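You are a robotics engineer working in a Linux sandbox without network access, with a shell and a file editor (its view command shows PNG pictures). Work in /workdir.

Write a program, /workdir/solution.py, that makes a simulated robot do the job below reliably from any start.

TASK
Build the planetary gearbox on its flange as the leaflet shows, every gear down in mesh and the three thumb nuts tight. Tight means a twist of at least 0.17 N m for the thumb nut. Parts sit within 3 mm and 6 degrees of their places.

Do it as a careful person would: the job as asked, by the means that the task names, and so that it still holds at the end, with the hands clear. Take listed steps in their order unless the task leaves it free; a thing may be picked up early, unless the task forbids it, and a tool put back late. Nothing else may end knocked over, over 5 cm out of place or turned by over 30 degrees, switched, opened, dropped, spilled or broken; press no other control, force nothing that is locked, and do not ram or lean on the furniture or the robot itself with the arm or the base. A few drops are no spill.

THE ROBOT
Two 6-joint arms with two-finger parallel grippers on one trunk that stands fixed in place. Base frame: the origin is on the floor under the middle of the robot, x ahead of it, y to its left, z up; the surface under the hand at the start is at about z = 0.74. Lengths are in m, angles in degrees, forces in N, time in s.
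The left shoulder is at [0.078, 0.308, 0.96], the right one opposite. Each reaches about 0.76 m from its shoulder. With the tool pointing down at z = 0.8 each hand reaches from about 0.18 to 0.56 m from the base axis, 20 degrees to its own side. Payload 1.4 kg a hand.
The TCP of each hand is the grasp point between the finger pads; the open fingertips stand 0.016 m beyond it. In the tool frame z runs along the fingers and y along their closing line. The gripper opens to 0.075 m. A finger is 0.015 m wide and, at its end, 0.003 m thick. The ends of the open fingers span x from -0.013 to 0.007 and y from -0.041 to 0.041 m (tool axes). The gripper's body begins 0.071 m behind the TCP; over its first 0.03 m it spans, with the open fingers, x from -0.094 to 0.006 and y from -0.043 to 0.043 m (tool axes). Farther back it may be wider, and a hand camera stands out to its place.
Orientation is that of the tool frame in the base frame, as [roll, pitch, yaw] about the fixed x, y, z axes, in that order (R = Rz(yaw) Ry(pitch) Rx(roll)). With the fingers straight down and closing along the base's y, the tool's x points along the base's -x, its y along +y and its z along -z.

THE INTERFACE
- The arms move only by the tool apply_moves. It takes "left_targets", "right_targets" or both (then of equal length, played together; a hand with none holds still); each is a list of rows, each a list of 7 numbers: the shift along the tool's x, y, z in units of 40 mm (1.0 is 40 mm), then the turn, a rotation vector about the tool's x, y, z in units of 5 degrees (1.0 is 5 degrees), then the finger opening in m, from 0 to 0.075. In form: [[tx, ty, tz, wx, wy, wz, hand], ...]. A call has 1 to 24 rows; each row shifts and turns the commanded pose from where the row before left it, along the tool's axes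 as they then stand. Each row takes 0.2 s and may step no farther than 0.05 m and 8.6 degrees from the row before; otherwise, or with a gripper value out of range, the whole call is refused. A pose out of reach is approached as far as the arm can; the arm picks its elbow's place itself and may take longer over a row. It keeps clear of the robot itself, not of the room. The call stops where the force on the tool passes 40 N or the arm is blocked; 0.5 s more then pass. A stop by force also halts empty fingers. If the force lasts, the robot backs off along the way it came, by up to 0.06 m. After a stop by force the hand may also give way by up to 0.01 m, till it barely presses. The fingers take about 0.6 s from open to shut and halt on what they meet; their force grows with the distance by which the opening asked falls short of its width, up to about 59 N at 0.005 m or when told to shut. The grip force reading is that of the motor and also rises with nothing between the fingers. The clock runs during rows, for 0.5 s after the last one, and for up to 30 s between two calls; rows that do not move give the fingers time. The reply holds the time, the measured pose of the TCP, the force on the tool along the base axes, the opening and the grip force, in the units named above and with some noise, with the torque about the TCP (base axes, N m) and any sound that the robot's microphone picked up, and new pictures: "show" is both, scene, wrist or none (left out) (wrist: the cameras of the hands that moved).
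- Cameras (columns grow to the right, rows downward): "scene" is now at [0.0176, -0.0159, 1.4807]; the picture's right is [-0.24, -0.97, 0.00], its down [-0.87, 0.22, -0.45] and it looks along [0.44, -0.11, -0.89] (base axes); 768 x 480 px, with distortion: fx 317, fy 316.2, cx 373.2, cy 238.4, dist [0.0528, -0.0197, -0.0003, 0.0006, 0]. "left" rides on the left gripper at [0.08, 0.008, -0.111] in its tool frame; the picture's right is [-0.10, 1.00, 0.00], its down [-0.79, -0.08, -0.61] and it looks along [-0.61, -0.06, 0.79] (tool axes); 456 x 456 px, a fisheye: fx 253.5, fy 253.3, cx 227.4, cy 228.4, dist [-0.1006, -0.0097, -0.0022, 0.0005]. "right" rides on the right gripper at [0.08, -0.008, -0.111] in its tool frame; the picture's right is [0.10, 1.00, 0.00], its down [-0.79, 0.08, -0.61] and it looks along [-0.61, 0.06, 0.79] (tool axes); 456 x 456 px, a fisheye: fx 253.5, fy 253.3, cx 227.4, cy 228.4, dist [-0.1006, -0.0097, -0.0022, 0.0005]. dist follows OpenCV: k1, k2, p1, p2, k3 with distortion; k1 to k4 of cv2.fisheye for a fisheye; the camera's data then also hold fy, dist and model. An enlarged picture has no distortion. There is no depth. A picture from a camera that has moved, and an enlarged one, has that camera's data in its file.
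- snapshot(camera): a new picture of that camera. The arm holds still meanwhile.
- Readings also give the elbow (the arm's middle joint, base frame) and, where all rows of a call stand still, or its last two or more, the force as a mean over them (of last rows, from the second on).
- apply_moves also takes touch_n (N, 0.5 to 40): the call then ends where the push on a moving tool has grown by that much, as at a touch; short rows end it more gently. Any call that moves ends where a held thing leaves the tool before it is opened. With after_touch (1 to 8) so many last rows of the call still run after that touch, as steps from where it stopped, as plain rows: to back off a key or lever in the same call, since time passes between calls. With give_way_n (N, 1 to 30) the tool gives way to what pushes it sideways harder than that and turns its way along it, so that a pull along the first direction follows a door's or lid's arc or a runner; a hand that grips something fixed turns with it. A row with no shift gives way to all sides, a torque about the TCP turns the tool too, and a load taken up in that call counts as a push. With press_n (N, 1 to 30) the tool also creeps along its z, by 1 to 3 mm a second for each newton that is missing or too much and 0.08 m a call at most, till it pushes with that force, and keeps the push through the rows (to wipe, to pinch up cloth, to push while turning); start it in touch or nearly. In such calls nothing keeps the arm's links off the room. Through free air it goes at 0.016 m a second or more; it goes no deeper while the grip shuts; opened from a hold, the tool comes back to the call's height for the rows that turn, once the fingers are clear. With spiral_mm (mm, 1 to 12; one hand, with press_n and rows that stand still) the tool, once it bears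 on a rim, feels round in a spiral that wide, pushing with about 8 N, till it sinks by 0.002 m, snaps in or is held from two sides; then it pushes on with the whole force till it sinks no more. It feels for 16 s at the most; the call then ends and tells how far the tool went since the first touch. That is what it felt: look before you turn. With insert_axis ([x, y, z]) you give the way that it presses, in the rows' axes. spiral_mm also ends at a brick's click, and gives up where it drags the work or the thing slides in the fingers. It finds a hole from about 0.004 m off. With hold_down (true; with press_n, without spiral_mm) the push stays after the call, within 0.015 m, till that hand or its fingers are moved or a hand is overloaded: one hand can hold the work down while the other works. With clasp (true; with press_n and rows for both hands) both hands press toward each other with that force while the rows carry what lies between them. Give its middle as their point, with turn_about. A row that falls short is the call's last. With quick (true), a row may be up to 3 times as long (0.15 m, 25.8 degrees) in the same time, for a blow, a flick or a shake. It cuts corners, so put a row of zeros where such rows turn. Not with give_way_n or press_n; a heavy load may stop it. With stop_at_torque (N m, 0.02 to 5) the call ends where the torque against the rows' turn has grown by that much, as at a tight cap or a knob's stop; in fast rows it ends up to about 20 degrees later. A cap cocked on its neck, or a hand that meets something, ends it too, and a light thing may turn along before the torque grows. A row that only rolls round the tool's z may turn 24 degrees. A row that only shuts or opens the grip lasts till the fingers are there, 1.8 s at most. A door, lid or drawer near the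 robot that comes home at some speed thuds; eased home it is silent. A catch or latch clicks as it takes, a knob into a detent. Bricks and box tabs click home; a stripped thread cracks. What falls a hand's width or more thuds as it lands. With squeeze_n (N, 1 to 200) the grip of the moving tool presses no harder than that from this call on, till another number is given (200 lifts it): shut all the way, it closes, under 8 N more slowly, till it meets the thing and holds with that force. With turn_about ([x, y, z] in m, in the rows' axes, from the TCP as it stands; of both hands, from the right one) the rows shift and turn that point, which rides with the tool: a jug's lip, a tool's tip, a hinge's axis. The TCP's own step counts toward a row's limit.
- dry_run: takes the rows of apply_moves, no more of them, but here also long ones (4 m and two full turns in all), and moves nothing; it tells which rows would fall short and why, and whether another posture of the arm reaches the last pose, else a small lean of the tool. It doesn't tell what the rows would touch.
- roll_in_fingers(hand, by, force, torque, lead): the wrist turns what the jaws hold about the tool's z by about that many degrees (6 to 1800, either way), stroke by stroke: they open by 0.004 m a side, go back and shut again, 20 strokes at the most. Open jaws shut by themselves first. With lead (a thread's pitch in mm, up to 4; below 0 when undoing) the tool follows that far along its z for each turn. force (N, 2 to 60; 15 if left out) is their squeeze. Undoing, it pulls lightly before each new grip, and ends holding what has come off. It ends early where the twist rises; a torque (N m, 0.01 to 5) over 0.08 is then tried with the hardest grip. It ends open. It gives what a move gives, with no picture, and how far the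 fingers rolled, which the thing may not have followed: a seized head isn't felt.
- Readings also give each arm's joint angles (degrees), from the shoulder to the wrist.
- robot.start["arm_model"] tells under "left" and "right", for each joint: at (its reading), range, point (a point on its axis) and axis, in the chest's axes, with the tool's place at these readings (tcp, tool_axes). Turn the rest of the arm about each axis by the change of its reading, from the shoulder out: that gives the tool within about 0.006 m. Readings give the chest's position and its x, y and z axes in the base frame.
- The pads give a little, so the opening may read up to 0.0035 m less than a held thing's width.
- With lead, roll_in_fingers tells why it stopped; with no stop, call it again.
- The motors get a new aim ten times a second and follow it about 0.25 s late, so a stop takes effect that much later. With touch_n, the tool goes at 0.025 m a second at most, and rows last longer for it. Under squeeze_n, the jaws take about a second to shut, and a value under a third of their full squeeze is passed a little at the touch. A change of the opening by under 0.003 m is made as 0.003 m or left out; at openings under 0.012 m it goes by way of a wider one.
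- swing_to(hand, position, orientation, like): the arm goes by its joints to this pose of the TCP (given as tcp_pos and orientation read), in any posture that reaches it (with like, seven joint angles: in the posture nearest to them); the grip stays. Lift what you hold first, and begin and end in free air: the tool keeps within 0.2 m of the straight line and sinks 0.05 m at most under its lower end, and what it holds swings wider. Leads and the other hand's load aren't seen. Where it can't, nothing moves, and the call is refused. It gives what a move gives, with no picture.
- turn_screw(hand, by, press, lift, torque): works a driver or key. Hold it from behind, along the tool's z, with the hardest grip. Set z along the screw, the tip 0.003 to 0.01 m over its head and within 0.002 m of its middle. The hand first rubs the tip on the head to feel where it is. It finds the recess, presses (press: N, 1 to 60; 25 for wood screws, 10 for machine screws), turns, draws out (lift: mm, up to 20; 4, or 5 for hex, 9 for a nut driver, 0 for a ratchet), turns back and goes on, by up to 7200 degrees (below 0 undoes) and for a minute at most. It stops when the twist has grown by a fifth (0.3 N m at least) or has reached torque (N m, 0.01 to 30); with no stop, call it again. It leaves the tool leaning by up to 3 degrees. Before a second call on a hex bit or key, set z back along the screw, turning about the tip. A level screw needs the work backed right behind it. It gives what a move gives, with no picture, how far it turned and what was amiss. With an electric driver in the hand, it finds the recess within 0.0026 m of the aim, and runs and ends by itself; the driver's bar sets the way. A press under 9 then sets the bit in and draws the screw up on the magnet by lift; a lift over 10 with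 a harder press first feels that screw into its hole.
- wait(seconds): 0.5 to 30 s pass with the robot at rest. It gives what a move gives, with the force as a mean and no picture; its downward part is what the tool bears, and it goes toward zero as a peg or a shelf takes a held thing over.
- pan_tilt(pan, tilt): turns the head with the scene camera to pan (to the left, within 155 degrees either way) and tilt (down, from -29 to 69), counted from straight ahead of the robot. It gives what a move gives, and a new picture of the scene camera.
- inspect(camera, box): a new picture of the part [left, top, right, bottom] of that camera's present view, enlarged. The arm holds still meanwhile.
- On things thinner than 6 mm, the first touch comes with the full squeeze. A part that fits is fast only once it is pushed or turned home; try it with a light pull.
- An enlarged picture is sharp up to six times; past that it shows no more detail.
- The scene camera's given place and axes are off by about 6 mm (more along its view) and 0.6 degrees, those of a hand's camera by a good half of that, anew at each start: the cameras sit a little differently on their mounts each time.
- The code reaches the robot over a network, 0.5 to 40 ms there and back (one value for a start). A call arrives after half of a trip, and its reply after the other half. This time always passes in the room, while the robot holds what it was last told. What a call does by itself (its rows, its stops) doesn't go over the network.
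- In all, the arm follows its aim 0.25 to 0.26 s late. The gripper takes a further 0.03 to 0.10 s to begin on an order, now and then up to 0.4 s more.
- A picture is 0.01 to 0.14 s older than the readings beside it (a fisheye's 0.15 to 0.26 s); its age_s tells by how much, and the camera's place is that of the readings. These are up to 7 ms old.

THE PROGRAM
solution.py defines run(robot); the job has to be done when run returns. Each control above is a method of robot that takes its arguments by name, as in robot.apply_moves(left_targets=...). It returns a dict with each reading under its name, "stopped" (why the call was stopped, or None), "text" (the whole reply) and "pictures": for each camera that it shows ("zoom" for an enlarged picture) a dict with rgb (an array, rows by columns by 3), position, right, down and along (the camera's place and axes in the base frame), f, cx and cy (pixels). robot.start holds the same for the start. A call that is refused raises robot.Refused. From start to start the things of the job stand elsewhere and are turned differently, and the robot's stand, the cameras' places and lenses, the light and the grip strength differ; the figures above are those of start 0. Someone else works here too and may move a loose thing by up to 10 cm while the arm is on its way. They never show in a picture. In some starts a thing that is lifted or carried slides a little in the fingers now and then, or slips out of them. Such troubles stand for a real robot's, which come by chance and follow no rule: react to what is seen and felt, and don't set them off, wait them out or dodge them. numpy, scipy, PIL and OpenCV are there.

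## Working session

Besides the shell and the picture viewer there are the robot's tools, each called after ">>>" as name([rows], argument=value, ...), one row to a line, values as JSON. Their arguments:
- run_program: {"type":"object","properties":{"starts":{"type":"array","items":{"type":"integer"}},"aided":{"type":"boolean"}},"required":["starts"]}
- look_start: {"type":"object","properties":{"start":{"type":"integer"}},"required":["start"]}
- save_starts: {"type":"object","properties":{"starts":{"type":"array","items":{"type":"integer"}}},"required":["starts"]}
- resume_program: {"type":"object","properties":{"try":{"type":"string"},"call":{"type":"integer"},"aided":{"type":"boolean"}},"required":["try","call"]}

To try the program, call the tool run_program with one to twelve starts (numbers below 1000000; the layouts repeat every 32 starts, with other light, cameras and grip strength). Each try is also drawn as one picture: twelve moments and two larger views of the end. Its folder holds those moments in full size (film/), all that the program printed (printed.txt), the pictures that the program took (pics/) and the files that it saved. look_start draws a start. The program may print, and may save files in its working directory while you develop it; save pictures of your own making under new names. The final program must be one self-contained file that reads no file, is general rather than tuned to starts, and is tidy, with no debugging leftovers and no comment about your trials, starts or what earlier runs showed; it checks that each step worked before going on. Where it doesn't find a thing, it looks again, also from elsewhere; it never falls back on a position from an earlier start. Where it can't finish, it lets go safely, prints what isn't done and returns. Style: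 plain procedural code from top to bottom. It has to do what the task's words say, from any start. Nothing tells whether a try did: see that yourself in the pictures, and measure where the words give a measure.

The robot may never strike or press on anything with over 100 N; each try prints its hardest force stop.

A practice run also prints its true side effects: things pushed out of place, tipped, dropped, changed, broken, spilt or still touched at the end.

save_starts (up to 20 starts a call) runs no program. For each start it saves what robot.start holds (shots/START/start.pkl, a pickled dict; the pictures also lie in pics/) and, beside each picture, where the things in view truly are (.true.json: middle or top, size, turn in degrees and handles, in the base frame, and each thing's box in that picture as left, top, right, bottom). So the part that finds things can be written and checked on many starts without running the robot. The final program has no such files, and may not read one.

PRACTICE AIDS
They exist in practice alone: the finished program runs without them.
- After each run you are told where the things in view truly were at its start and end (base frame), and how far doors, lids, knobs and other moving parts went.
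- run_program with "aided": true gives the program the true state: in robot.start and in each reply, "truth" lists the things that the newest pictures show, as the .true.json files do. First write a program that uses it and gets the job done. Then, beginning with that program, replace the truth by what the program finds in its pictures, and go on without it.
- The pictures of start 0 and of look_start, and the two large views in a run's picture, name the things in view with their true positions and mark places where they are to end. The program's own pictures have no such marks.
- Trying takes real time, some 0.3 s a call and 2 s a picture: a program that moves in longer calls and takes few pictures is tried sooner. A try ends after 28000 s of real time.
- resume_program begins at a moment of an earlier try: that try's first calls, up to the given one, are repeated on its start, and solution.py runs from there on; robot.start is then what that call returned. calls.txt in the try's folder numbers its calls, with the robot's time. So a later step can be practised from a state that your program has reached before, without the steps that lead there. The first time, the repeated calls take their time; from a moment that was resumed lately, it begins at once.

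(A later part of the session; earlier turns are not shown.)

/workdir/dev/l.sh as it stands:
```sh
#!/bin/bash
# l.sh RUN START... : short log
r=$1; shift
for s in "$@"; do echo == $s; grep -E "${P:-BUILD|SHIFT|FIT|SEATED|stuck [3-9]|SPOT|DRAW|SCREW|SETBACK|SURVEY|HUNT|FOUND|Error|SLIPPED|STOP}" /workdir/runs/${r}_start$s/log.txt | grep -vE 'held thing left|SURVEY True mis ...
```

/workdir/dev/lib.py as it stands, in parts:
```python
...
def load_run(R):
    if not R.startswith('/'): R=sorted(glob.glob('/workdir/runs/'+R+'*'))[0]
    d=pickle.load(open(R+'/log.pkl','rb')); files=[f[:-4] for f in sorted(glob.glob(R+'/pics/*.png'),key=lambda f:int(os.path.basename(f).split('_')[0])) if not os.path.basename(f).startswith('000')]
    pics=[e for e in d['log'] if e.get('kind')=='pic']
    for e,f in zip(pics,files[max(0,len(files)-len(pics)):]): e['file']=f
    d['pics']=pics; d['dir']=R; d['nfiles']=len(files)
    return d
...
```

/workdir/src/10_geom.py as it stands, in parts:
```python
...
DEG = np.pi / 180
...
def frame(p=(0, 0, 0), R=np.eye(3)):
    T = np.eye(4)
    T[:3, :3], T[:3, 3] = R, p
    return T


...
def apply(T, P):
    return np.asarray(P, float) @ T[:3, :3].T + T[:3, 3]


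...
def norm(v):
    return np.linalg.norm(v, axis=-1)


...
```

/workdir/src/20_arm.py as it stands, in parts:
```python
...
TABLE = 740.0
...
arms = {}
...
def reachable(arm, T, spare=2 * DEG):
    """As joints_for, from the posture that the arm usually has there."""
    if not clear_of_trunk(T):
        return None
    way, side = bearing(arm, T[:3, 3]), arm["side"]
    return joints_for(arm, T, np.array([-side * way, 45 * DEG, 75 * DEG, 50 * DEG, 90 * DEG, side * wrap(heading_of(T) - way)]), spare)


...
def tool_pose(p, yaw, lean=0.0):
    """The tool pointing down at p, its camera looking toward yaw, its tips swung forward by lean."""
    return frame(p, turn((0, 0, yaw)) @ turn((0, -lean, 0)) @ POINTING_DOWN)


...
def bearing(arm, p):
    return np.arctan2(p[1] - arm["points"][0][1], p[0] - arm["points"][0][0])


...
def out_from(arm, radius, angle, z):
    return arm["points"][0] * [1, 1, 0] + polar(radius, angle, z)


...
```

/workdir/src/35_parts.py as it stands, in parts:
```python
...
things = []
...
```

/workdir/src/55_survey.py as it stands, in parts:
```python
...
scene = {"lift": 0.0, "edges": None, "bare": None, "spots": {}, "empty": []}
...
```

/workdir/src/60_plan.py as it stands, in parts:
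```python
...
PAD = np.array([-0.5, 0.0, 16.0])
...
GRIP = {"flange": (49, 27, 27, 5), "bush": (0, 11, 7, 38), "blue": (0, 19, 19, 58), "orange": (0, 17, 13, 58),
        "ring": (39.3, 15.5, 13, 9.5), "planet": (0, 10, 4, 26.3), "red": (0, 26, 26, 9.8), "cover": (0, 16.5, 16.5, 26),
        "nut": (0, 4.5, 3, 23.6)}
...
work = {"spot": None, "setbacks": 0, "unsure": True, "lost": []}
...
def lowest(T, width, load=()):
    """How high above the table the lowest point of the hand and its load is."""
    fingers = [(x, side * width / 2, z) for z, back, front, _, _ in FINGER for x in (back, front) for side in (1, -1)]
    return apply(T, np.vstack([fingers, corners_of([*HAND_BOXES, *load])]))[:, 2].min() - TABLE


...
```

```bash
cd /workdir && cp -r src old/src_run028 && W=170 dev/l.sh 028 137 21
```

```text
== 137
 18 p7 SURVEY True missing {} lying [(blue, 44)]
 111 p23 SPOT [ 430 -170 740]
 116 p24 SHIFT cover right [397 -66 ] to [ 428 -362] lean 0.00 tilt 0.00 to 0.00
 151 p29 SHIFT ring right [ 601 -158] to [ 428 -530] lean 20 tilt 0.00 to 0.00
 190 p34 SHIFT nut right [ 482 -179] to [386 -40] lean 10 tilt 0.00 to 0.00
 225 p39 SHIFT planet right [ 440 -246] to [ 498 -278] lean 0.00 tilt 0.00 to 0.00
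 260 p44 SHIFT planet right [509 -85] to [ 372 -278] lean 20 tilt 0.00 to 0.00
 292 p48 DRAW right [629 -5.51] to [ 430 -170] lean 36
 352 p52 DRAW right [583 -82] to [ 430 -170] lean 20
 396 p58 DRAW right [ 440 -160] to [ 430 -170] lean 10
 420 p60 SETBACK the flange would not come nearer [prepare_work_spot]
 429 p67 SURVEY True missing {} lying [(blue, 44)]
 429 p67 SPOT [ 430 -170 740]
 429 p67 DRAW right [ 437 -157] to [ 430 -170] lean 10
 456 p69 SETBACK the flange would not come nearer [prepare_work_spot]
 465 p76 SURVEY True missing {} lying [(blue, 44)]
 465 p76 SPOT [ 430 -170 740]
 465 p76 DRAW right [ 437 -158] to [ 430 -170] lean 20
 491 p78 SETBACK the flange would not come nearer [prepare_work_spot]
 501 p85 SURVEY True missing {} lying [(blue, 44)]
 501 p85 SPOT [ 430 -170 740]
 501 p85 DRAW right [ 437 -158] to [ 430 -170] lean 20
 531 p87 SETBACK the flange would not come nearer [prepare_work_spot]
 541 p94 SURVEY True missing {} lying [(blue, 44)]
 541 p94 SPOT [ 430 -170 740]
 541 p94 DRAW right [ 437 -158] to [ 430 -170] lean 20
 567 p96 SETBACK the flange would not come nearer [prepare_work_spot]
 577 p103 SURVEY True missing {} lying [(blue, 44)]
 577 p103 SPOT [ 430 -170 740]
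 577 p103 DRAW right [ 437 -158] to [ 430 -170] lean 20
 603 p105 SETBACK the flange would not come nearer [prepare_work_spot]
 613 p112 SURVEY True missing {} lying [(blue, 44)]
 613 p112 SPOT [ 430 -170 740]
 613 p112 DRAW right [ 437 -158] to [ 430 -170] lean 10
 640 p114 SETBACK the flange would not come nearer [prepare_work_spot]
 652 p121 SURVEY True missing {} lying [(blue, 44)]
 652 p121 SPOT [ 430 -170 740]
 652 p121 DRAW right [ 437 -158] to [ 430 -170] lean 10
 678 p123 SETBACK the flange would not come nearer [prepare_work_spot]
 688 p130 SURVEY True missing {} lying [(blue, 44)]
 688 p130 SPOT [ 430 -170 740]
 688 p130 DRAW right [ 437 -158] to [ 430 -170] lean 10
 715 p132 SETBACK the flange would not come nearer [prepare_work_spot]
 724 p139 SURVEY True missing {} lying [(blue, 44)]
 724 p139 SPOT [ 430 -170 740]
 724 p139 DRAW right [ 437 -158] to [ 430 -170] lean 10
 750 p141 SETBACK the flange would not come nearer [prepare_work_spot]
 760 p148 SURVEY True missing {} lying [(blue, 44)]
 760 p148 SPOT [ 430 -170 740]
 760 p148 DRAW right [ 437 -158] to [ 430 -170] lean 10
 785 p150 SETBACK the flange would not come nearer [prepare_work_spot]
== 21
 20 p7 SURVEY True missing {} lying [(blue, 44)]
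 39 p9 STOP fell short [ 0.09 -3.08 5.05 -3.51 0.58 0.12] [23 61 27 81 90 -0.75]
 45 p10 STOP/SOUND left stopped in row 12 (left hand): the arm was blocked; the commanded pose is now the measured one []
 46 p10 SETBACK the arm was stopped on its way [find_again, calibrate, look_from, travel]
 56 p17 SURVEY True missing {} lying [(blue, 44)]
 148 p33 SPOT [ 430 -170 740]
 153 p34 SHIFT cover right [415 -7.07] to [ 428 -432] lean 10 tilt 0.00 to 0.00
 193 p39 SHIFT ring right [ 609 -120] to [ 498 -544] lean 28 tilt 0.00 to 0.00
 234 p44 SHIFT orange right [ 469 -174] to [ 428 -306] lean 0.00 tilt 0.00 to 0.00
 275 p49 SHIFT nut right [ 377 -176] to [386 -26] lean 0.00 tilt 0.00 to 0.00
 310 p54 SHIFT planet right [ 395 -231] to [ 386 -544] lean 0.00 tilt 0.00 to 0.00
 341 p58 DRAW right [605 61] to [ 430 -170] lean 36
 384 p61 DRAW right [584 17] to [ 430 -170] lean 28
 457 p70 SHIFT bush left [481 141] to [372 30] lean 10 tilt 0.00 to 0.00
 506 p75 BUILD 0 bush right [371 33] lean 0.00 twist -1.54
 528 p77 SETBACK the arm was stopped on its way [build_next, fit_in, travel]
 536 p79 HUNT bush [422 -87] top 20 sup 0.39 [ 427 -101 770] tilt 87
 548 p81 HUNT bush [422 -87] top 20 sup 0.52 [342 -69 770] tilt 120
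 562 p102 SURVEY True missing {bush: 1} lying [(blue, 44)]
 579 p104 HUNT bush [422 -87] top 20 sup 0.52 [ 365 -133 774] tilt 81
 591 p106 HUNT bush [422 -87] top 20 sup 0.54 [ 372 -138 759] tilt 62
 605 p108 HUNT bush [422 -87] top 20 sup 0.44 [ 400 -133 782] tilt 88
 615 p110 HUNT bush [ 421 -163] top 20 sup 0.62 [ 364 -166 774] tilt 79
 615 p111 FOUND bush work [ 364 -165 773 ] tilt 80
 629 p112 SETBACK the bush is not where it was [build_next, shift_thing, look_first, find_loose, lose]
 638 p114 HUNT bush [ 355 -164] top 20 sup 0.36 [ 390 -196 766] tilt 3.62
 648 p135 SURVEY True missing {bush: 1} lying [(blue, 44)]
 666 p136 HUNT bush [739 -96] top 20 sup 0.68 [ 746 -128 764] tilt 79
 666 p137 FOUND bush table [ 758 -126 760] tilt 79
 666 p137 SETBACK the bush cant be got at [build_next, shift_thing, lose]
 681 p158 SURVEY True missing {bush: 1} lying [(blue, 44)]
 698 p159 HUNT bush [ 757 -118 ] top 20 sup 0.61 [ 751 -129 763] tilt 77
 698 p160 FOUND bush work [ 745 -131 767] tilt 77
 698 p160 SETBACK the bush cant be got at [build_next, shift_thing, lose]
 713 p161 HUNT bush [ 743 -123] top 20 sup 0.54 [ 752 -136 755] tilt 77
 722 p162 HUNT bush [ 743 -123] top 20 sup 0.32 [735 -52 741] tilt 22
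 733 p183 SURVEY True missing {bush: 1} lying [(blue, 44)]
 752 p184 HUNT bush [ 743 -123] top 20 sup 0.64 [752 -50 768] tilt 123
 752 p185 FOUND bush work [746 -62 772] tilt 122
 752 p185 SETBACK the bush cant be got at [build_next, shift_thing, lose]
 766 p186 HUNT bush [739 -61] top 20 sup 0.58 [749 -20 759] tilt 128
 778 p207 SURVEY True missing {bush: 1} lying [(blue, 44)]
 796 p208 HUNT bush [739 -61] top 20 sup 0.70 [753 -10 770] tilt 122
 796 p209 FOUND bush work [728 -13 760] tilt 57
 796 p209 SETBACK the bush cant be got at [build_next, shift_thing, lose]
 811 p210 HUNT bush [736 -14] top 20 sup 0.60 [752 1.92 759] tilt 129
 824 p231 SURVEY True missing {bush: 1} lying [(blue, 44)]
 840 p232 HUNT bush [736 -14] top 20 sup 0.79 [731 -92 762] tilt 137
 840 p233 FOUND bush table [736 -94 767] tilt 137
 840 p233 SETBACK the bush cant be got at [build_next, shift_thing, lose]
 857 p254 SURVEY True missing {bush: 1} lying [(blue, 44)]
 873 p255 HUNT bush [739 -98] top 20 sup 0
 879 p256 HUNT bush [730 -93 ] top 20 sup 0.65 [727 -86 742] tilt 43
 879 p257 FOUND bush table [743 -89 761] tilt 135
 879 p257 SETBACK the bush cant be got at [build_next, shift_thing, lose]
 896 p278 SURVEY True missing {bush: 1} lying [(blue, 44)]
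 914 p279 HUNT bush [737 -88] top 20 sup 0.60 [ 738 -131 762] tilt 83
 914 p280 FOUND bush table [ 749 -111 762] tilt 97
 914 p280 SETBACK the bush cant be got at [build_next, shift_thing, lose]
 932 p301 SURVEY True missing {bush: 1} lying [(blue, 44)]
 949 p302 HUNT bush [739 -98] top 20 sup 0.59 [723 -84 750] tilt 48
 957 p303 HUNT bush [ 750 -120] top 20 sup 0
 970 p304 HUNT bush [ 750 -120] top 20 sup 0.66 [735 -53 740] tilt 38
 970 p305 FOUND bush table [725 -51 749] tilt 38
 970 p305 SETBACK the bush cant be got at [build_next, shift_thing, lose]
```

```bash
cd /workdir && P='SHIFT|SPOT|DRAW|SETBACK|HUNT|FOUND|STOP' W=190 dev/l.sh 028 13 14 17 12 | head -130
```

```text
== 13
 116 p23 SPOT [ 430 -170 740]
 120 p25 SETBACK the cover is not where it was [prepare_work_spot, shift_thing, look_first, find_loose, lose]
 129 p26 HUNT cover [457 -19] top 20 sup 0.79 [395 -13 740] tilt 0.55
 129 p27 FOUND cover table [395 -13 741] tilt 0.49
 151 p35 SHIFT orange right [ 423 -271] to [ 442 -418] lean 0.00 tilt 0.00 to 0.00
 192 p40 SHIFT planet right [ 497 -215] to [ 428 -292] lean 10 tilt 0.00 to 0.00
 225 p44 DRAW right [606 -59] to [ 430 -170] lean 28
 313 p53 SHIFT bush left [577 270] to [484 -82] lean 28 tilt 0.00 to 0.00
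 424 p66 SHIFT blue left [672 243] to [484 -82] lean 36 tilt 0.00 to 0.00
 698 p107 SHIFT planet right [431 253] to [ 400 -320] lean 43 tilt 0.00 to 0.00
 844 p128 SHIFT ring right [548 169] to [ 442 -446] lean 43 tilt 0.00 to 0.00
 950 p141 SHIFT planet left [651 37] to [ 372 -110] lean 43 tilt 0.00 to 0.00
1040 p153 SETBACK the planet cant be got at [build_next, shift_thing, lose]
1051 p154 HUNT planet [ 745 -426] top 20 sup 0.76 [ 737 -427 739] tilt 0.23
1051 p155 FOUND planet table [ 738 -428 738] tilt 0.41
1057 p162 SETBACK the planet cant be got at [build_next, shift_thing, lose]
1068 p163 HUNT planet [ 745 -426] top 20 sup 0.68 [ 736 -429 739] tilt 0.62
1068 p164 FOUND planet table [ 736 -429 738] tilt 0.55
1078 p171 SETBACK the planet cant be got at [build_next, shift_thing, lose]
1088 p172 HUNT planet [ 745 -426] top 20 sup 0
1109 p194 HUNT planet [ 744 -427] top 20 sup 0.67 [ 737 -428 738] tilt 0.13
1109 p195 FOUND planet table [ 735 -428 738] tilt 0.29
1109 p195 SETBACK the planet cant be got at [build_next, shift_thing, lose]
1120 p196 HUNT planet [ 735 -428 ] top 20 sup 0.51 [ 737 -428 740] tilt 0.25
1145 p218 HUNT planet [ 744 -427] top 20 sup 0
1156 p219 HUNT planet [740 202] top 20 sup 0.55 [732 170 750] tilt 44
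1172 p220 HUNT planet [ 761 -191 ] top 20 sup 0
1176 p221 HUNT planet [ 726 -415] top 20 sup 0.63 [ 736 -428 738] tilt 0.55
1176 p222 FOUND planet table [ 737 -428 740 ] tilt 0.53
1176 p222 SETBACK the planet cant be got at [build_next, shift_thing, lose]
1189 p223 HUNT planet [ 737 -428] top 20 sup 0
1208 p245 HUNT planet [ 744 -427] top 20 sup 0.59 [ 737 -427 739] tilt 0.81
1223 p246 HUNT planet [740 202] top 20 sup 0.52 [747 172 750] tilt 41
1238 p247 HUNT planet [ 726 -415] top 20 sup 0.57 [ 736 -429 739] tilt 0.44
1245 p248 HUNT planet [ 737 -428] top 20 sup 0.23 [ 696 -498 754] tilt 65
1253 p249 HUNT planet [ 737 -428] top 20 sup 0.45 [ 739 -429 741] tilt 0.47
1263 p250 HUNT planet [ 737 -428] top 20 sup 0.58 [ 722 -408 748] tilt 39
1275 p252 HUNT planet [ 433 -194] top 80 sup 0.48 [ 401 -191 824] tilt 87
1288 p254 HUNT planet [ 433 -194] top 80 sup 0.50 [ 383 -203 822 ] tilt 74
1303 p256 HUNT planet [ 433 -194] top 80 sup 0.56 [ 435 -197 809 ] tilt 42
1328 p257 SHIFT planet left [694 88] to [ 372 -110] lean 43 tilt 0.00 to 0.00
1420 p269 SETBACK no planet was found [build_next]
1445 p291 HUNT planet [ 744 -427] top 20 sup 0.59 [ 738 -427 738] tilt 0.40
1460 p292 HUNT planet [740 202] top 20 sup 0.52 [741 215 758] tilt 86
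1476 p293 HUNT planet [ 726 -415] top 20 sup 0.58 [ 737 -428 738] tilt 0.46
1484 p295 HUNT planet [ 433 -194] top 80 sup 0.58 [ 429 -222 824] tilt 83
1498 p297 HUNT planet [ 433 -194] top 80 sup 0.58 [ 397 -211 777] tilt 93
1514 p299 HUNT planet [ 433 -194] top 80 sup 0.49 [ 443 -172 813] tilt 5.65
1514 p299 SETBACK no planet was found [build_next]
1547 p321 HUNT planet [ 744 -427] top 20 sup 0.59 [ 736 -426 739] tilt 0.58
1562 p322 HUNT planet [740 202] top 20 sup 0.56 [746 189 749] tilt 43
1577 p323 HUNT planet [ 761 -191] top 20 sup 0.52 [ 763 -207 754] tilt 90
1584 p324 HUNT planet [ 726 -415] top 20 sup 0
1588 p326 HUNT planet [ 433 -194] top 80 sup 0.47 [ 408 -184 813] tilt 91
1604 p328 HUNT planet [ 433 -194] top 80 sup 0.52 [ 391 -211 777] tilt 87
1618 p330 HUNT planet [ 433 -194] top 80 sup 0.53 [ 405 -188 817] tilt 88
1618 p330 SETBACK no planet was found [build_next]
1651 p352 HUNT planet [ 744 -427] top 20 sup 0
1663 p353 HUNT planet [740 202] top 20 sup 0.52 [765 203 751] tilt 87
1679 p354 HUNT planet [ 726 -415] top 20 sup 0.59 [ 737 -426 740] tilt 0.37
1686 p356 HUNT planet [ 433 -194] top 80 sup 0.46 [ 409 -210 823] tilt 88
1699 p358 HUNT planet [ 433 -194] top 80 sup 0.57 [ 407 -186 824] tilt 62
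1713 p360 HUNT planet [ 433 -194] top 80 sup 0.54 [ 383 -213 824] tilt 46
1713 p360 SETBACK no planet was found [build_next]
1745 p382 HUNT planet [ 744 -427] top 20 sup 0.59 [ 734 -428 742] tilt 0.58
1759 p383 HUNT planet [740 202] top 20 sup 0.52 [744 174 751] tilt 42
1773 p384 HUNT planet [ 726 -415] top 20 sup 0.58 [ 737 -427 739] tilt 0.33
1780 p386 HUNT planet [ 433 -194] top 80 sup 0.35 [ 434 -183 826] tilt 79
1791 p388 HUNT planet [ 433 -194] top 80 sup 0.57 [ 406 -186 825] tilt 60
1803 p390 HUNT planet [ 433 -194] top 80 sup 0.50 [ 372 -182 811] tilt 89
1803 p390 SETBACK no planet was found [build_next]
1833 p412 HUNT planet [ 744 -427] top 20 sup 0.59 [ 738 -428 739] tilt 0.21
1848 p413 HUNT planet [740 202] top 20 sup 0.55 [751 190 747] tilt 45
1864 p414 HUNT planet [ 761 -191 ] top 20 sup 0.61 [ 759 -179 758] tilt 93
1864 p415 FOUND planet table [ 760 -188 758] tilt 94
1864 p415 SETBACK the planet cant be got at [build_next, shift_thing, lose]
1890 p437 HUNT planet [ 744 -427] top 20 sup 0.43 [ 715 -423 737] tilt 6.24
1904 p438 HUNT planet [740 202] top 20 sup 0.54 [746 173 752] tilt 38
1919 p439 HUNT planet [ 726 -415] top 20 sup 0.57 [ 740 -428 740] tilt 0.22
1926 p440 HUNT planet [ 761 -197] top 20 sup 0
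1931 p441 HUNT planet [ 761 -197] top 20 sup 0.59 [ 783 -209 751] tilt 62
1944 p442 HUNT planet [ 761 -197] top 20 sup 0.72 [ 736 -132 746] tilt 30
1944 p443 FOUND planet table [ 727 -127 745] tilt 40
1944 p443 SETBACK the planet cant be got at [build_next, shift_thing, lose]
1958 p444 HUNT planet [ 733 -127] top 20 sup 0.71 [ 740 -103 744] tilt 34
1958 p445 FOUND planet table [740 -94 744] tilt 34
1968 p452 SETBACK the planet cant be got at [build_next, shift_thing, lose]
1978 p453 HUNT planet [745 -94] top 20 sup 0.54 [727 -72 743] tilt 28
1999 p475 HUNT planet [ 744 -427] top 20 sup 0.58 [ 736 -427 740 ] tilt 0.34
2013 p476 HUNT planet [740 202] top 20 sup 0.52 [745 174 751] tilt 41
2030 p477 HUNT planet [ 761 -191 ] top 20 sup 0.50 [ 777 -192 756] tilt 86
2038 p479 HUNT planet [ 344 -204] top 80 sup 0.39 [ 358 -210 823] tilt 83
2047 p480 HUNT planet [745 -94] top 20 sup 0.58 [731 -65 743] tilt 33
2054 p482 HUNT planet [ 433 -194] top 80 sup 0.50 [ 428 -192 835] tilt 86
2064 p484 HUNT planet [ 433 -194] top 80 sup 0.69 [ 446 -183 812] tilt 51
2077 p487 HUNT planet [ 433 -194] top 80 sup 0.53 [ 383 -203 821] tilt 88
2077 p487 SETBACK no planet was found [build_next]
2106 p509 HUNT planet [ 744 -427] top 20 sup 0
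2118 p510 HUNT planet [740 202] top 20 sup 0.53 [743 197 756] tilt 92
2132 p511 HUNT planet [ 726 -415] top 20 sup 0.59 [ 737 -427 740] tilt 0.58
2140 p513 HUNT planet [ 433 -194] top 80 sup 0.49 [ 415 -192 833 ] tilt 93
2154 p515 HUNT planet [ 433 -194] top 80 sup 0.49 [ 418 -196 819] tilt 72
2170 p517 HUNT planet [ 433 -194] top 80 sup 0.45 [ 452 -148 831 ] tilt 92
2170 p517 SETBACK no planet was found [build_next]
2200 p539 HUNT planet [ 744 -427] top 20 sup 0
2212 p540 HUNT planet [740 202] top 20 sup 0.49 [711 197 745] tilt 33
2226 p541 HUNT planet [ 726 -415] top 20 sup 0.59 [ 738 -428 740] tilt 0.40
2234 p543 HUNT planet [ 433 -194] top 80 sup 0.33 [ 437 -187 812] tilt 6.84
2246 p545 HUNT planet [ 433 -194] top 80 sup 0.50 [ 447 -225 816] tilt 92
2246 p545 SETBACK no planet was found [build_next]
== 14
 117 p23 SPOT [340 -40 740]
 121 p24 SHIFT cover right [326 -28] to [ 330 -544] lean 0.00 tilt 0.00 to 0.00
 156 p28 DRAW right [497 -7.16] to [340 -40] lean 10
 213 p34 DRAW right [359 -29] to [340 -40] lean 10
 235 p36 SETBACK the flange would not come nearer [prepare_work_spot]
 245 p43 SPOT [340 -40 740]
 245 p43 DRAW right [359 -30] to [340 -40] lean 10
 274 p45 SETBACK the flange would not come nearer [prepare_work_spot]
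 286 p52 SPOT [340 -40 740]
 286 p52 DRAW right [359 -30] to [340 -40] lean 10
 315 p54 SETBACK the flange would not come nearer [prepare_work_spot]
 327 p61 SPOT [340 -40 740]
 327 p61 DRAW right [359 -30] to [340 -40] lean 20
 354 p63 SETBACK the flange would not come nearer [prepare_work_spot]
 366 p70 SPOT [340 -40 740]
 366 p70 DRAW right [359 -30] to [340 -40] lean 20
 396 p72 SETBACK the flange would not come nearer [prepare_work_spot]
 406 p79 SPOT [340 -40 740]
```

```bash
cd /workdir && cat dev/lib.py | head -60; cat > /tmp/r.py <<'E'
import sys; sys.path.insert(0,'/workdir/dev')
exec(open('/workdir/dev/lib.py').read())
def state(run,k=-1):
    st=pickle.load(open(sorted(glob.glob('/workdir/runs/'+run+'/state_*.pkl'))[k],'rb'))
    arms.update(st['arms']); things[:]=st['things']; scene.update(st['scene']); work.update(st['work']); return st
E
cat > /tmp/a.py <<'E'
exec(open('/tmp/r.py').read())
state('028_start13',12)
arm=arms['right']; print(arm['errors'][:14]/np.r_[[DEG]*11,1,1,1], arm['limits']/DEG)
for lean in (36,43,47,50,55,60,65,70):
    out=[]
    for spare in (0,2,4):
        best=0
        for r in range(600,780,2):
            T=tool_pose(out_from(arm,r,-0.18,TABLE+4+7*np.sin(lean*DEG)),-0.18,lean*DEG)@frame(-PAD)
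            q=reachable(arm,T,spare*DEG)
            if q is not None: best=r; qq=q; TT=T
        out.append(best)
    wrist = apply(TT, [-44, 0, -240]); way=bearing(arm,wrist)
    print(lean,out,qq/DEG,'lowest',lowest(TT,40),'stretch',norm(wrist - out_from(arm, 20, way, arm["points"][1][2])), 'cam h',apply(TT,[80,0,-111])[2]-TABLE)
E
python3 /tmp/a.py
```

```text
import glob,json,pickle,sys,os
for _f in sorted(glob.glob('/workdir/src/*.py')): exec(compile(open(_f).read(),_f,'exec'))
exec(open('/workdir/dev/plot.py').read())
np.set_printoptions(precision=2,suppress=True,linewidth=200)
def load_pic(path):
    j=json.load(open(path+'.json')); j['rgb']=cv2.imread(path+'.png')[:,:,::-1].copy(); return j
def overlay(view,items,k=2,crop=None,others=()):
    im=cv2.resize(view['image'][:,:,::-1].clip(0,255).astype(np.uint8),None,fx=k,fy=k,interpolation=cv2.INTER_CUBIC); allp=[]
    for n,(g,T) in enumerate(items):
        P,D=visible_edges(view,g,T,others)
        if not len(P): continue
        px=project(view,apply(T,P)); allp.append(px)
        for u in px: cv2.circle(im,(int(((u[0]+.5)*k-.5)*8),int(((u[1]+.5)*k-.5)*8)),7,[(0,255,0),(255,0,255),(255,255,0),(0,0,255)][n%4],-1,cv2.LINE_AA,3)
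    if crop and allp:
        a=np.vstack(allp)*k; c=(a.min(0)+a.max(0))/2; w=(a.max(0)-a.min(0)).max()*.58
        im=cv2.warpAffine(im,np.array([[1,0,w-c[0]],[0,1,w-c[1]]])*crop/(2*w),(crop,crop),flags=cv2.INTER_AREA)
    return im
KEY={'gearbox flange':'flange','bronze bush':'bush','blue output carrier':'blue','orange sun carrier':'orange','ring gear':'ring','planet gear':'planet','red sun gear':'red','gearbox cover':'cover','thumb nut':'nut','carrier holder':'holder'}
I4=np.eye(4)
def load_run(R):
    if not R.startswith('/'): R=sorted(glob.glob('/workdir/runs/'+R+'*'))[0]
    d=pickle.load(open(R+'/log.pkl','rb')); files=[f[:-4] for f in sorted(glob.glob(R+'/pics/*.png'),key=lambda f:int(os.path.basename(f).split('_')[0])) if not os.path.basename(f).startswith('000')]
    pics=[e for e in d['log'] if e.get('kind')=='pic']
    for e,f in zip(pics,files[max(0,len(files)-len(pics)):]): e['file']=f
    d['pics']=pics; d['dir']=R; d['nfiles']=len(files)
    return d
class FakeRobot:
    def __init__(s,start): s.start=start
def truthT(t): return upright(t['centre'][0]*1000,t['centre'][1]*1000,740,t['yaw']*DEG)
SH=dict(SHAPES); SH[HUB['kind']]=HUB; SH[TIP['kind']]=TIP
def fit_view(d,f):
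    e=[p for p in d['pics'] if p['n']==f['n']][0]; v=make_view(load_pic(e['file']),f['pose']); h=e['camera']
    v['blockers']=[((SHAPES[k] if k else gripper_shape(round(e['width'][h]))),T,0.9) for k,T in f['blockers']]
    return v,[(SH[k],T) for k,T in f['group']],[(SH[k],T) for k,T in f['others']]
def fits_of(d,kind=None,note=None):
    cam={p['n']:p['camera'] for p in d['pics']}
    return [f for f in d['log'] if f.get('kind')=='fit' and cam.get(f['n'],'scene')!='scene' and kind in (None,f['group'][0][0]) and note in (None,f['note'])]
[-0.08  0.04 -0.59  2.79 -0.85 -2.    0.23  0.3   0.33  1.04  1.42 17.68 -5.59 -0.95] [[-147.  172.]
 [ -87.  117.]
 [   3.  174.]
 [ -87.   87.]
 [   3.  177.]
 [-117.  117.]]
36 [666, 664, 664] [-10.01  78.46  31.03  30.95  90.99   2.19] lowest 4.0 stretch 529.127862310304 cam h 63.54294224212151
43 [694, 692, 692] [-10.01  80.19  30.95  22.23  91.01   2.17] lowest 4.0 stretch 529.2526515384999 cam h 46.75504064104098
47 [708, 708, 706] [-10.01  80.73  32.16  16.45  91.02   2.15] lowest -2.22998607432271 stretch 528.4593290552428 cam h 36.85929465892832
50 [720, 718, 716] [-10.01  81.34  32.81  12.16  91.02   2.15] lowest -9.967777341652209 stretch 528.0081143218523 cam h 29.3297598609455
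55 [736, 734, 732] [-10.01  82.99  32.89   5.39  91.04   2.13] lowest -22.76859129197976 stretch 527.9798987617825 cam h 16.63653216134196
60 [750, 748, 748] [-10.01  86.2   30.06  -0.03  91.04   2.11] lowest -35.365680099258384 stretch 529.8996248438227 cam h 3.8471328218437293
65 [762, 760, 758] [-10.01  86.91  32.77  -8.46  91.05   2.09] lowest -47.66317231133371 stretch 528.0265733995213 cam h -8.941103106124956
70 [770, 770, 768] [-10.01  89.44  31.97 -15.22  91.06   2.08] lowest -59.56747658704376 stretch 528.5581423283194 cam h -21.630849425404335
```

```bash
cd /workdir && sed -n '/ 39\.[0-9] p9/,+8p' runs/028_start21/log.txt | cut -c1-200; grep -n "travel" runs/028_start21/log.txt | head -8 | cut -c1-200; grep -E "^ *(5[0-3][0-9])\." runs/028_start21/log.txt | cut -c1-200; P='SETBACK|STOP' W=190 dev/l.sh 028 12 17 16 130; grep -c "fell short" runs/028*/log.txt
```

```text
  39.2 p9   STOP fell short [ 0.09 -3.08  5.05 -3.51  0.58  0.12] [23.99 61.27 27.86 81.87 90.14 -0.75]
  40.8 p10  locate left flange sup 0.68 miss [-32.35  35.04 -34.39   4.59   5.11   0.71] surprise 6.36 radius 69.61
  40.8 p10     left [ 1.88 -1.63 -3.24  0.03  0.03 -0.08] T [600.05  64.73] -29.61
  42.0 p10     travel left (0, 0, 0, False) spare 31.38 [545.05  88.71 900.  ]
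  45.5 p10  STOP/SOUND left stopped in row 12 (left hand): the arm was blocked; the commanded pose is now the measured one []
  46.2 p10  SETBACK the arm was stopped on its way ['run', 'do_next_piece', 'find_again', 'calibrate', 'look_from', 'travel']
  50.1 p10     travel left (0, 0, 0, False) spare 30.81 [161.43 517.71 960.  ]
  56.4 p17  survey cover 0 [0.86]
  56.4 p17  survey ring 0 [0.93 0.9 ]
1:   9.0 p0      travel left (0, 0, 0, False) spare 186.21 [161.43 517.71 960.  ]
2:  16.1 p0      travel right (0, 0, 0, False) spare 186.05 [ 161.43 -517.31  960.  ]
15:  27.4 p7      travel left (0, 0, 0, False) spare 106.15 [390.  300.2 930. ]
17:  36.4 p9      travel left (0, 0, 0, False) spare 55.76 [508.82 104.28 905.  ]
21:  42.0 p10     travel left (0, 0, 0, False) spare 31.38 [545.05  88.71 900.  ]
23:  46.2 p10  SETBACK the arm was stopped on its way ['run', 'do_next_piece', 'find_again', 'calibrate', 'look_from', 'travel']
24:  50.1 p10     travel left (0, 0, 0, False) spare 30.81 [161.43 517.71 960.  ]
35:  62.0 p17     travel left (0, 0, 0, False) spare 106.21 [390.  300.2 930. ]
 506.4 p75  locate right bush sup 0.92 miss [-1.13  4.5   1.43  0.16  0.11  0.  ] surprise 2.51 radius 14.00
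 506.4 p75     left [-0.16  0.31  1.13  0.13  0.1   0.03] T [371.08  33.65] -29.96
 506.4 p75  FACE 0.95 0.64
 506.4 p75  BUILD 0 bush right [371.08  33.65] lean 0.00 twist -1.54
 507.6 p75     travel right (0, 0, 0, False) spare 1.99 [370.59  33.52 785.6 ]
 510.1 p76  locate right bush sup 0.93 miss [ 0.18 -0.17  0.23  0.16  0.09 -0.  ] surprise 0.58 radius 8.00
 510.1 p76     left [ 0.13 -0.06  1.2   0.21  0.15 -0.02] T [371.14  33.54] -29.98
 510.1 p76  FACE 0.95 0.65
 517.9 p76     settled 3 [ 0.11  0.04  0.68  0.   -0.19  0.08]
 519.5 p76  grip bush width 37.00 squeeze 51.60 [-0.17 -0.21 -0.61 -0.05  0.21 -0.07]
 522.5 p77  hold bush sup 0.96 change [-0.62  0.02 -0.57  0.52  0.13 -0.  ] tilt 0.46
 523.3 p77     travel right (135, 0, 0, False) spare 13.21 [ 424.42 -163.61  886.36]
 527.4 p77  STOP/SOUND right stopped in row 13 (right hand): the held thing left the tool; the commanded pose is now the measured one [('heard', 'thud')]
 528.1 p77  SETBACK the arm was stopped on its way ['run', 'do_next_piece', 'build_next', 'fit_in', 'travel']
 533.5 p77     travel right (0, 0, 0, False) spare 21.84 [460.99 -78.25 900.  ]
 536.8 p78  locate right flange sup 0.86 miss [-0.07  0.81 -0.43 -0.11  0.15 -0.14] surprise 0.45 radius 11.73
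 536.8 p78     left [-0.11 -0.01 -0.37 -0.09  0.12  0.  ] T [ 424.68 -162.84] 23.79
 536.8 p79  HUNT bush [422.04 -87.34] top 20 sup 0.39 [ 427.13 -101.08  770.04] tilt 87.32
== 12
1090 p172 SETBACK the arm was stopped on its way [build_next, fit_in, travel]
== 17
 400 p63 SETBACK the ring is not where it was [build_next, look_first, find_loose, lose]
 980 p161 SETBACK the planet cant be got at [build_next, shift_thing, lose]
 997 p170 SETBACK the planet cant be got at [build_next, shift_thing, lose]
1019 p179 SETBACK the planet cant be got at [build_next, shift_thing, lose]
== 16
 237 p36 SETBACK the bush slipped out of the fingers [build_next, take, check_hold, check_grip, lose]
 329 p59 SETBACK the blue is not where it was [build_next, look_first, find_loose, lose]
 418 p78 SETBACK the ring slipped out of the fingers [build_next, take, check_hold, check_grip, lose]
== 130
 292 p46 SETBACK the blue is not where it was [build_next, shift_thing, look_first, find_loose, lose]
runs/028_start12/log.txt:0
runs/028_start13/log.txt:0
runs/028_start130/log.txt:0
runs/028_start137/log.txt:0
runs/028_start14/log.txt:0
runs/028_start15/log.txt:0
runs/028_start16/log.txt:0
runs/028_start17/log.txt:0
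runs/028_start18/log.txt:0
runs/028_start19/log.txt:0
runs/028_start20/log.txt:0
runs/028_start21/log.txt:1
```

```bash
cd /workdir && cat dev/multi.py; python3 dev/multi.py 2 760 028/21:9 028/21:10 028/21:82 028/21:87
```

```text
# usage: multi.py ncols size RUN:n RUN:n ... [-p] -> /tmp/p.png
import sys; sys.path.insert(0,'/workdir/dev')
exec(open('/workdir/dev/lib.py').read())
ncols=int(sys.argv[1]); size=int(sys.argv[2]); plain='-p' in sys.argv; ims=[]; cache={}
for a in sys.argv[3:]:
    if a=='-p': continue
    r,n=a.split(':'); r=r if 'start' in r else r.replace('/','_start'); n=int(n)
    d=cache.setdefault(r,None) or load_run(r); cache[r]=d
    e={e['n']:e for e in d['pics']}[n]; im=cv2.imread(e['file']+'.png'); k=size/max(im.shape[:2])
    im=cv2.resize(im,None,fx=k,fy=k,interpolation=cv2.INTER_AREA if k<1 else cv2.INTER_CUBIC); t=a.split('/')[-1]
    im=np.pad(im,((0,size-im.shape[0]),(0,size-im.shape[1]),(0,0)))
    for j,f in enumerate([f for f in d['log'] if f.get('kind')=='fit' and f['n']==n]):
        t+=' %.2f'%f['support']
        if not plain:
            for u in f['pixels']: cv2.circle(im,(int(((u[0]+.5)*k-.5)*8),int(((u[1]+.5)*k-.5)*8)),5,[(0,255,0),(255,0,255),(255,255,0),(0,0,255)][j%4],-1,cv2.LINE_AA,3)
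    cv2.putText(im,t[:30],(4,14),0,.5,(0,0,0),3); cv2.putText(im,t[:30],(4,14),0,.5,(255,255,255),1); ims.append(im)
grid(ims,ncols,'/tmp/p.png')
```

View /tmp/p.png

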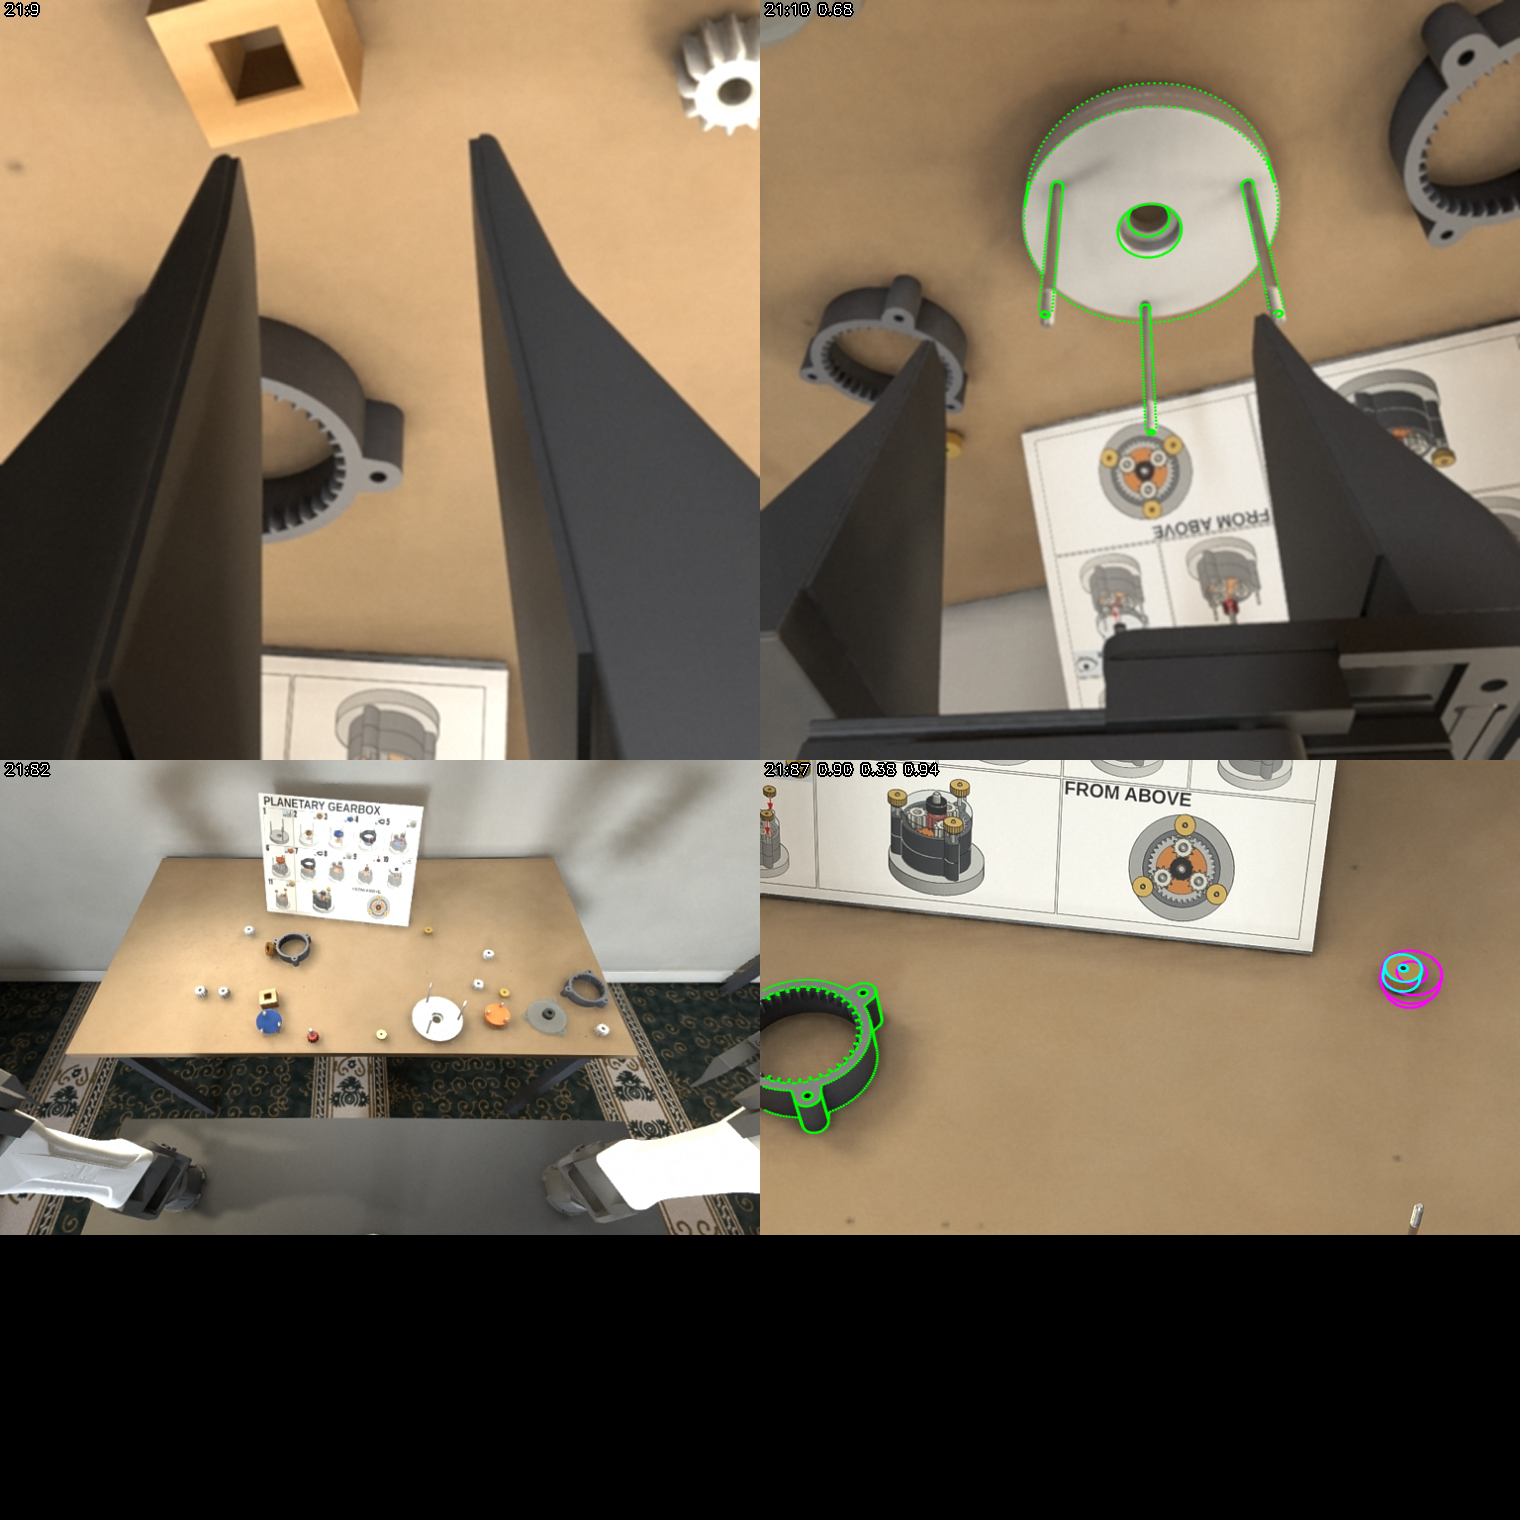

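```bash
cd /workdir && cat > /tmp/a.py <<'E'
exec(open('/tmp/r.py').read())
d=load_run('028_start21')
for e in d['log']:
    if e.get('kind')=='move' and 36<e['t']<47: print(e['t'],'aim',e['path'][[0,-1]]/DEG,'q',e['q']/DEG,e['force'],e['stopped'])
for n in (7,10,17,87):
    e=[p for p in d['pics'] if p['n']==n][0]
    print(n,[(t['name'][:7],(np.array(t['centre'])*1000).astype(int).tolist()) for t in e['truth'] if t['name'] in('thumb nut','gearbox flange','ring gear')])
print([l for l in open(d['dir']+'/calls.txt')][10:22])
far={}
for R in sorted(glob.glob('/workdir/runs/02[358]_start*')):
    s=int(R.split('start')[1]); d=load_run(R); seen_=[]
    for tag,ps in (('0',d['pics'][:7]),('all',d['pics'])):
        best=(0,)
        for p in ps:
            for t in p['truth'] or []:
                if t['name'] in KEY and KEY[t['name']] in GRIP and t['centre'][2]>0.7:
                    c=np.array(t['centre'])*1000
                    best=max(best,(int(min(norm(c[:2]-(60,y)) for y in(300,-300))),KEY[t['name']],c[:2].astype(int).tolist()))
        seen_.append(best)
    far.setdefault(s%32,[]).append(seen_)
for k in sorted(far): print(k,far[k][0][0],[x[1] for x in far[k] if x[1][0]>x[0][0]+2])
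E
python3 /tmp/a.py
```

```text
39.2 aim [[ 0.08 22.82 87.2  69.53 89.61  0.38]
 [24.09 58.18 32.91 78.36 90.72 -0.63]] q [23.99 61.27 27.86 81.87 90.14 -0.75] [-4.24  1.76 -1.12] None
40.8 aim [[23.97 61.43 27.44 81.76 90.07 -0.68]
 [23.97 61.43 27.44 81.76 90.07 -0.68]] q [23.93 62.02 27.08 81.96 90.03 -0.78] [ 7.7 -2.7  2. ] None
45.5 aim [[23.96 61.25 27.63 81.65 90.1  -0.7 ]
 [22.5  33.81 86.31 25.98 92.74  0.47]] q [22.81 35.43 89.13 27.32 91.92 -0.09] [ 2.97 -2.1  -1.42] stopped in row 12 (left hand): the arm was blocked; the commanded pose is now the measured one
7 [('gearbox', [593, 74, 791]), ('ring ge', [624, 232, 753]), ('ring ge', [599, -114, 753]), ('thumb n', [371, -170, 746]), ('thumb n', [494, -330, 746])]
10 [('gearbox', [593, 74, 791]), ('ring ge', [624, 232, 753]), ('ring ge', [599, -114, 753]), ('thumb n', [371, -170, 746]), ('thumb n', [494, -330, 746])]
17 [('gearbox', [593, 74, 791]), ('ring ge', [624, 232, 753]), ('ring ge', [599, -114, 753]), ('thumb n', [371, -170, 746]), ('thumb n', [494, -330, 746])]
87 [('gearbox', [417, -154, 791]), ('ring ge', [641, 224, 753]), ('ring ge', [497, -533, 753]), ('thumb n', [376, -21, 746]), ('thumb n', [494, -330, 746])]
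['11 15.4 s apply_moves\n', '12 16.1 s swing_to\n', '13 19.6 s apply_moves\n', '14 20.5 s apply_moves\n', '15 21.6 s pan_tilt\n', '16 21.7 s inspect\n', '17 21.8 s inspect\n', '18 21.8 s inspect\n', '19 21.8 s inspect\n', '20 21.9 s inspect\n', '21 21.9 s inspect\n', '22 27.4 s swing_to\n']
0 (588, 'planet', [633, 167]) []
1 (610, 'ring', [642, -114]) []
2 (596, 'planet', [648, -202]) [(630, 'planet', [648, 72])]
3 (617, 'nut', [622, -45]) []
4 (590, 'nut', [649, -256]) [(653, 'nut', [710, -233])]
5 (560, 'planet', [578, -87]) []
6 (558, 'planet', [616, -357]) [(582, 'planet', [637, -378])]
7 (598, 'blue', [617, 80]) [(624, 'blue', [641, 72])]
8 (572, 'planet', [623, 405]) []
9 (655, 'planet', [715, 327]) []
10 (627, 'nut', [686, -339]) [(643, 'nut', [702, -342])]
11 (580, 'planet', [576, -35]) []
12 (583, 'planet', [595, 66]) []
13 (683, 'planet', [732, -424]) []
14 (521, 'flange', [494, -11]) []
15 (635, 'ring', [695, -310]) []
16 (642, 'nut', [690, -174]) []
17 (672, 'planet', [730, -247]) []
18 (609, 'nut', [624, -531]) []
19 (535, 'planet', [595, -273]) []
20 (582, 'planet', [641, -339]) []
21 (643, 'planet', [702, 349]) []
```

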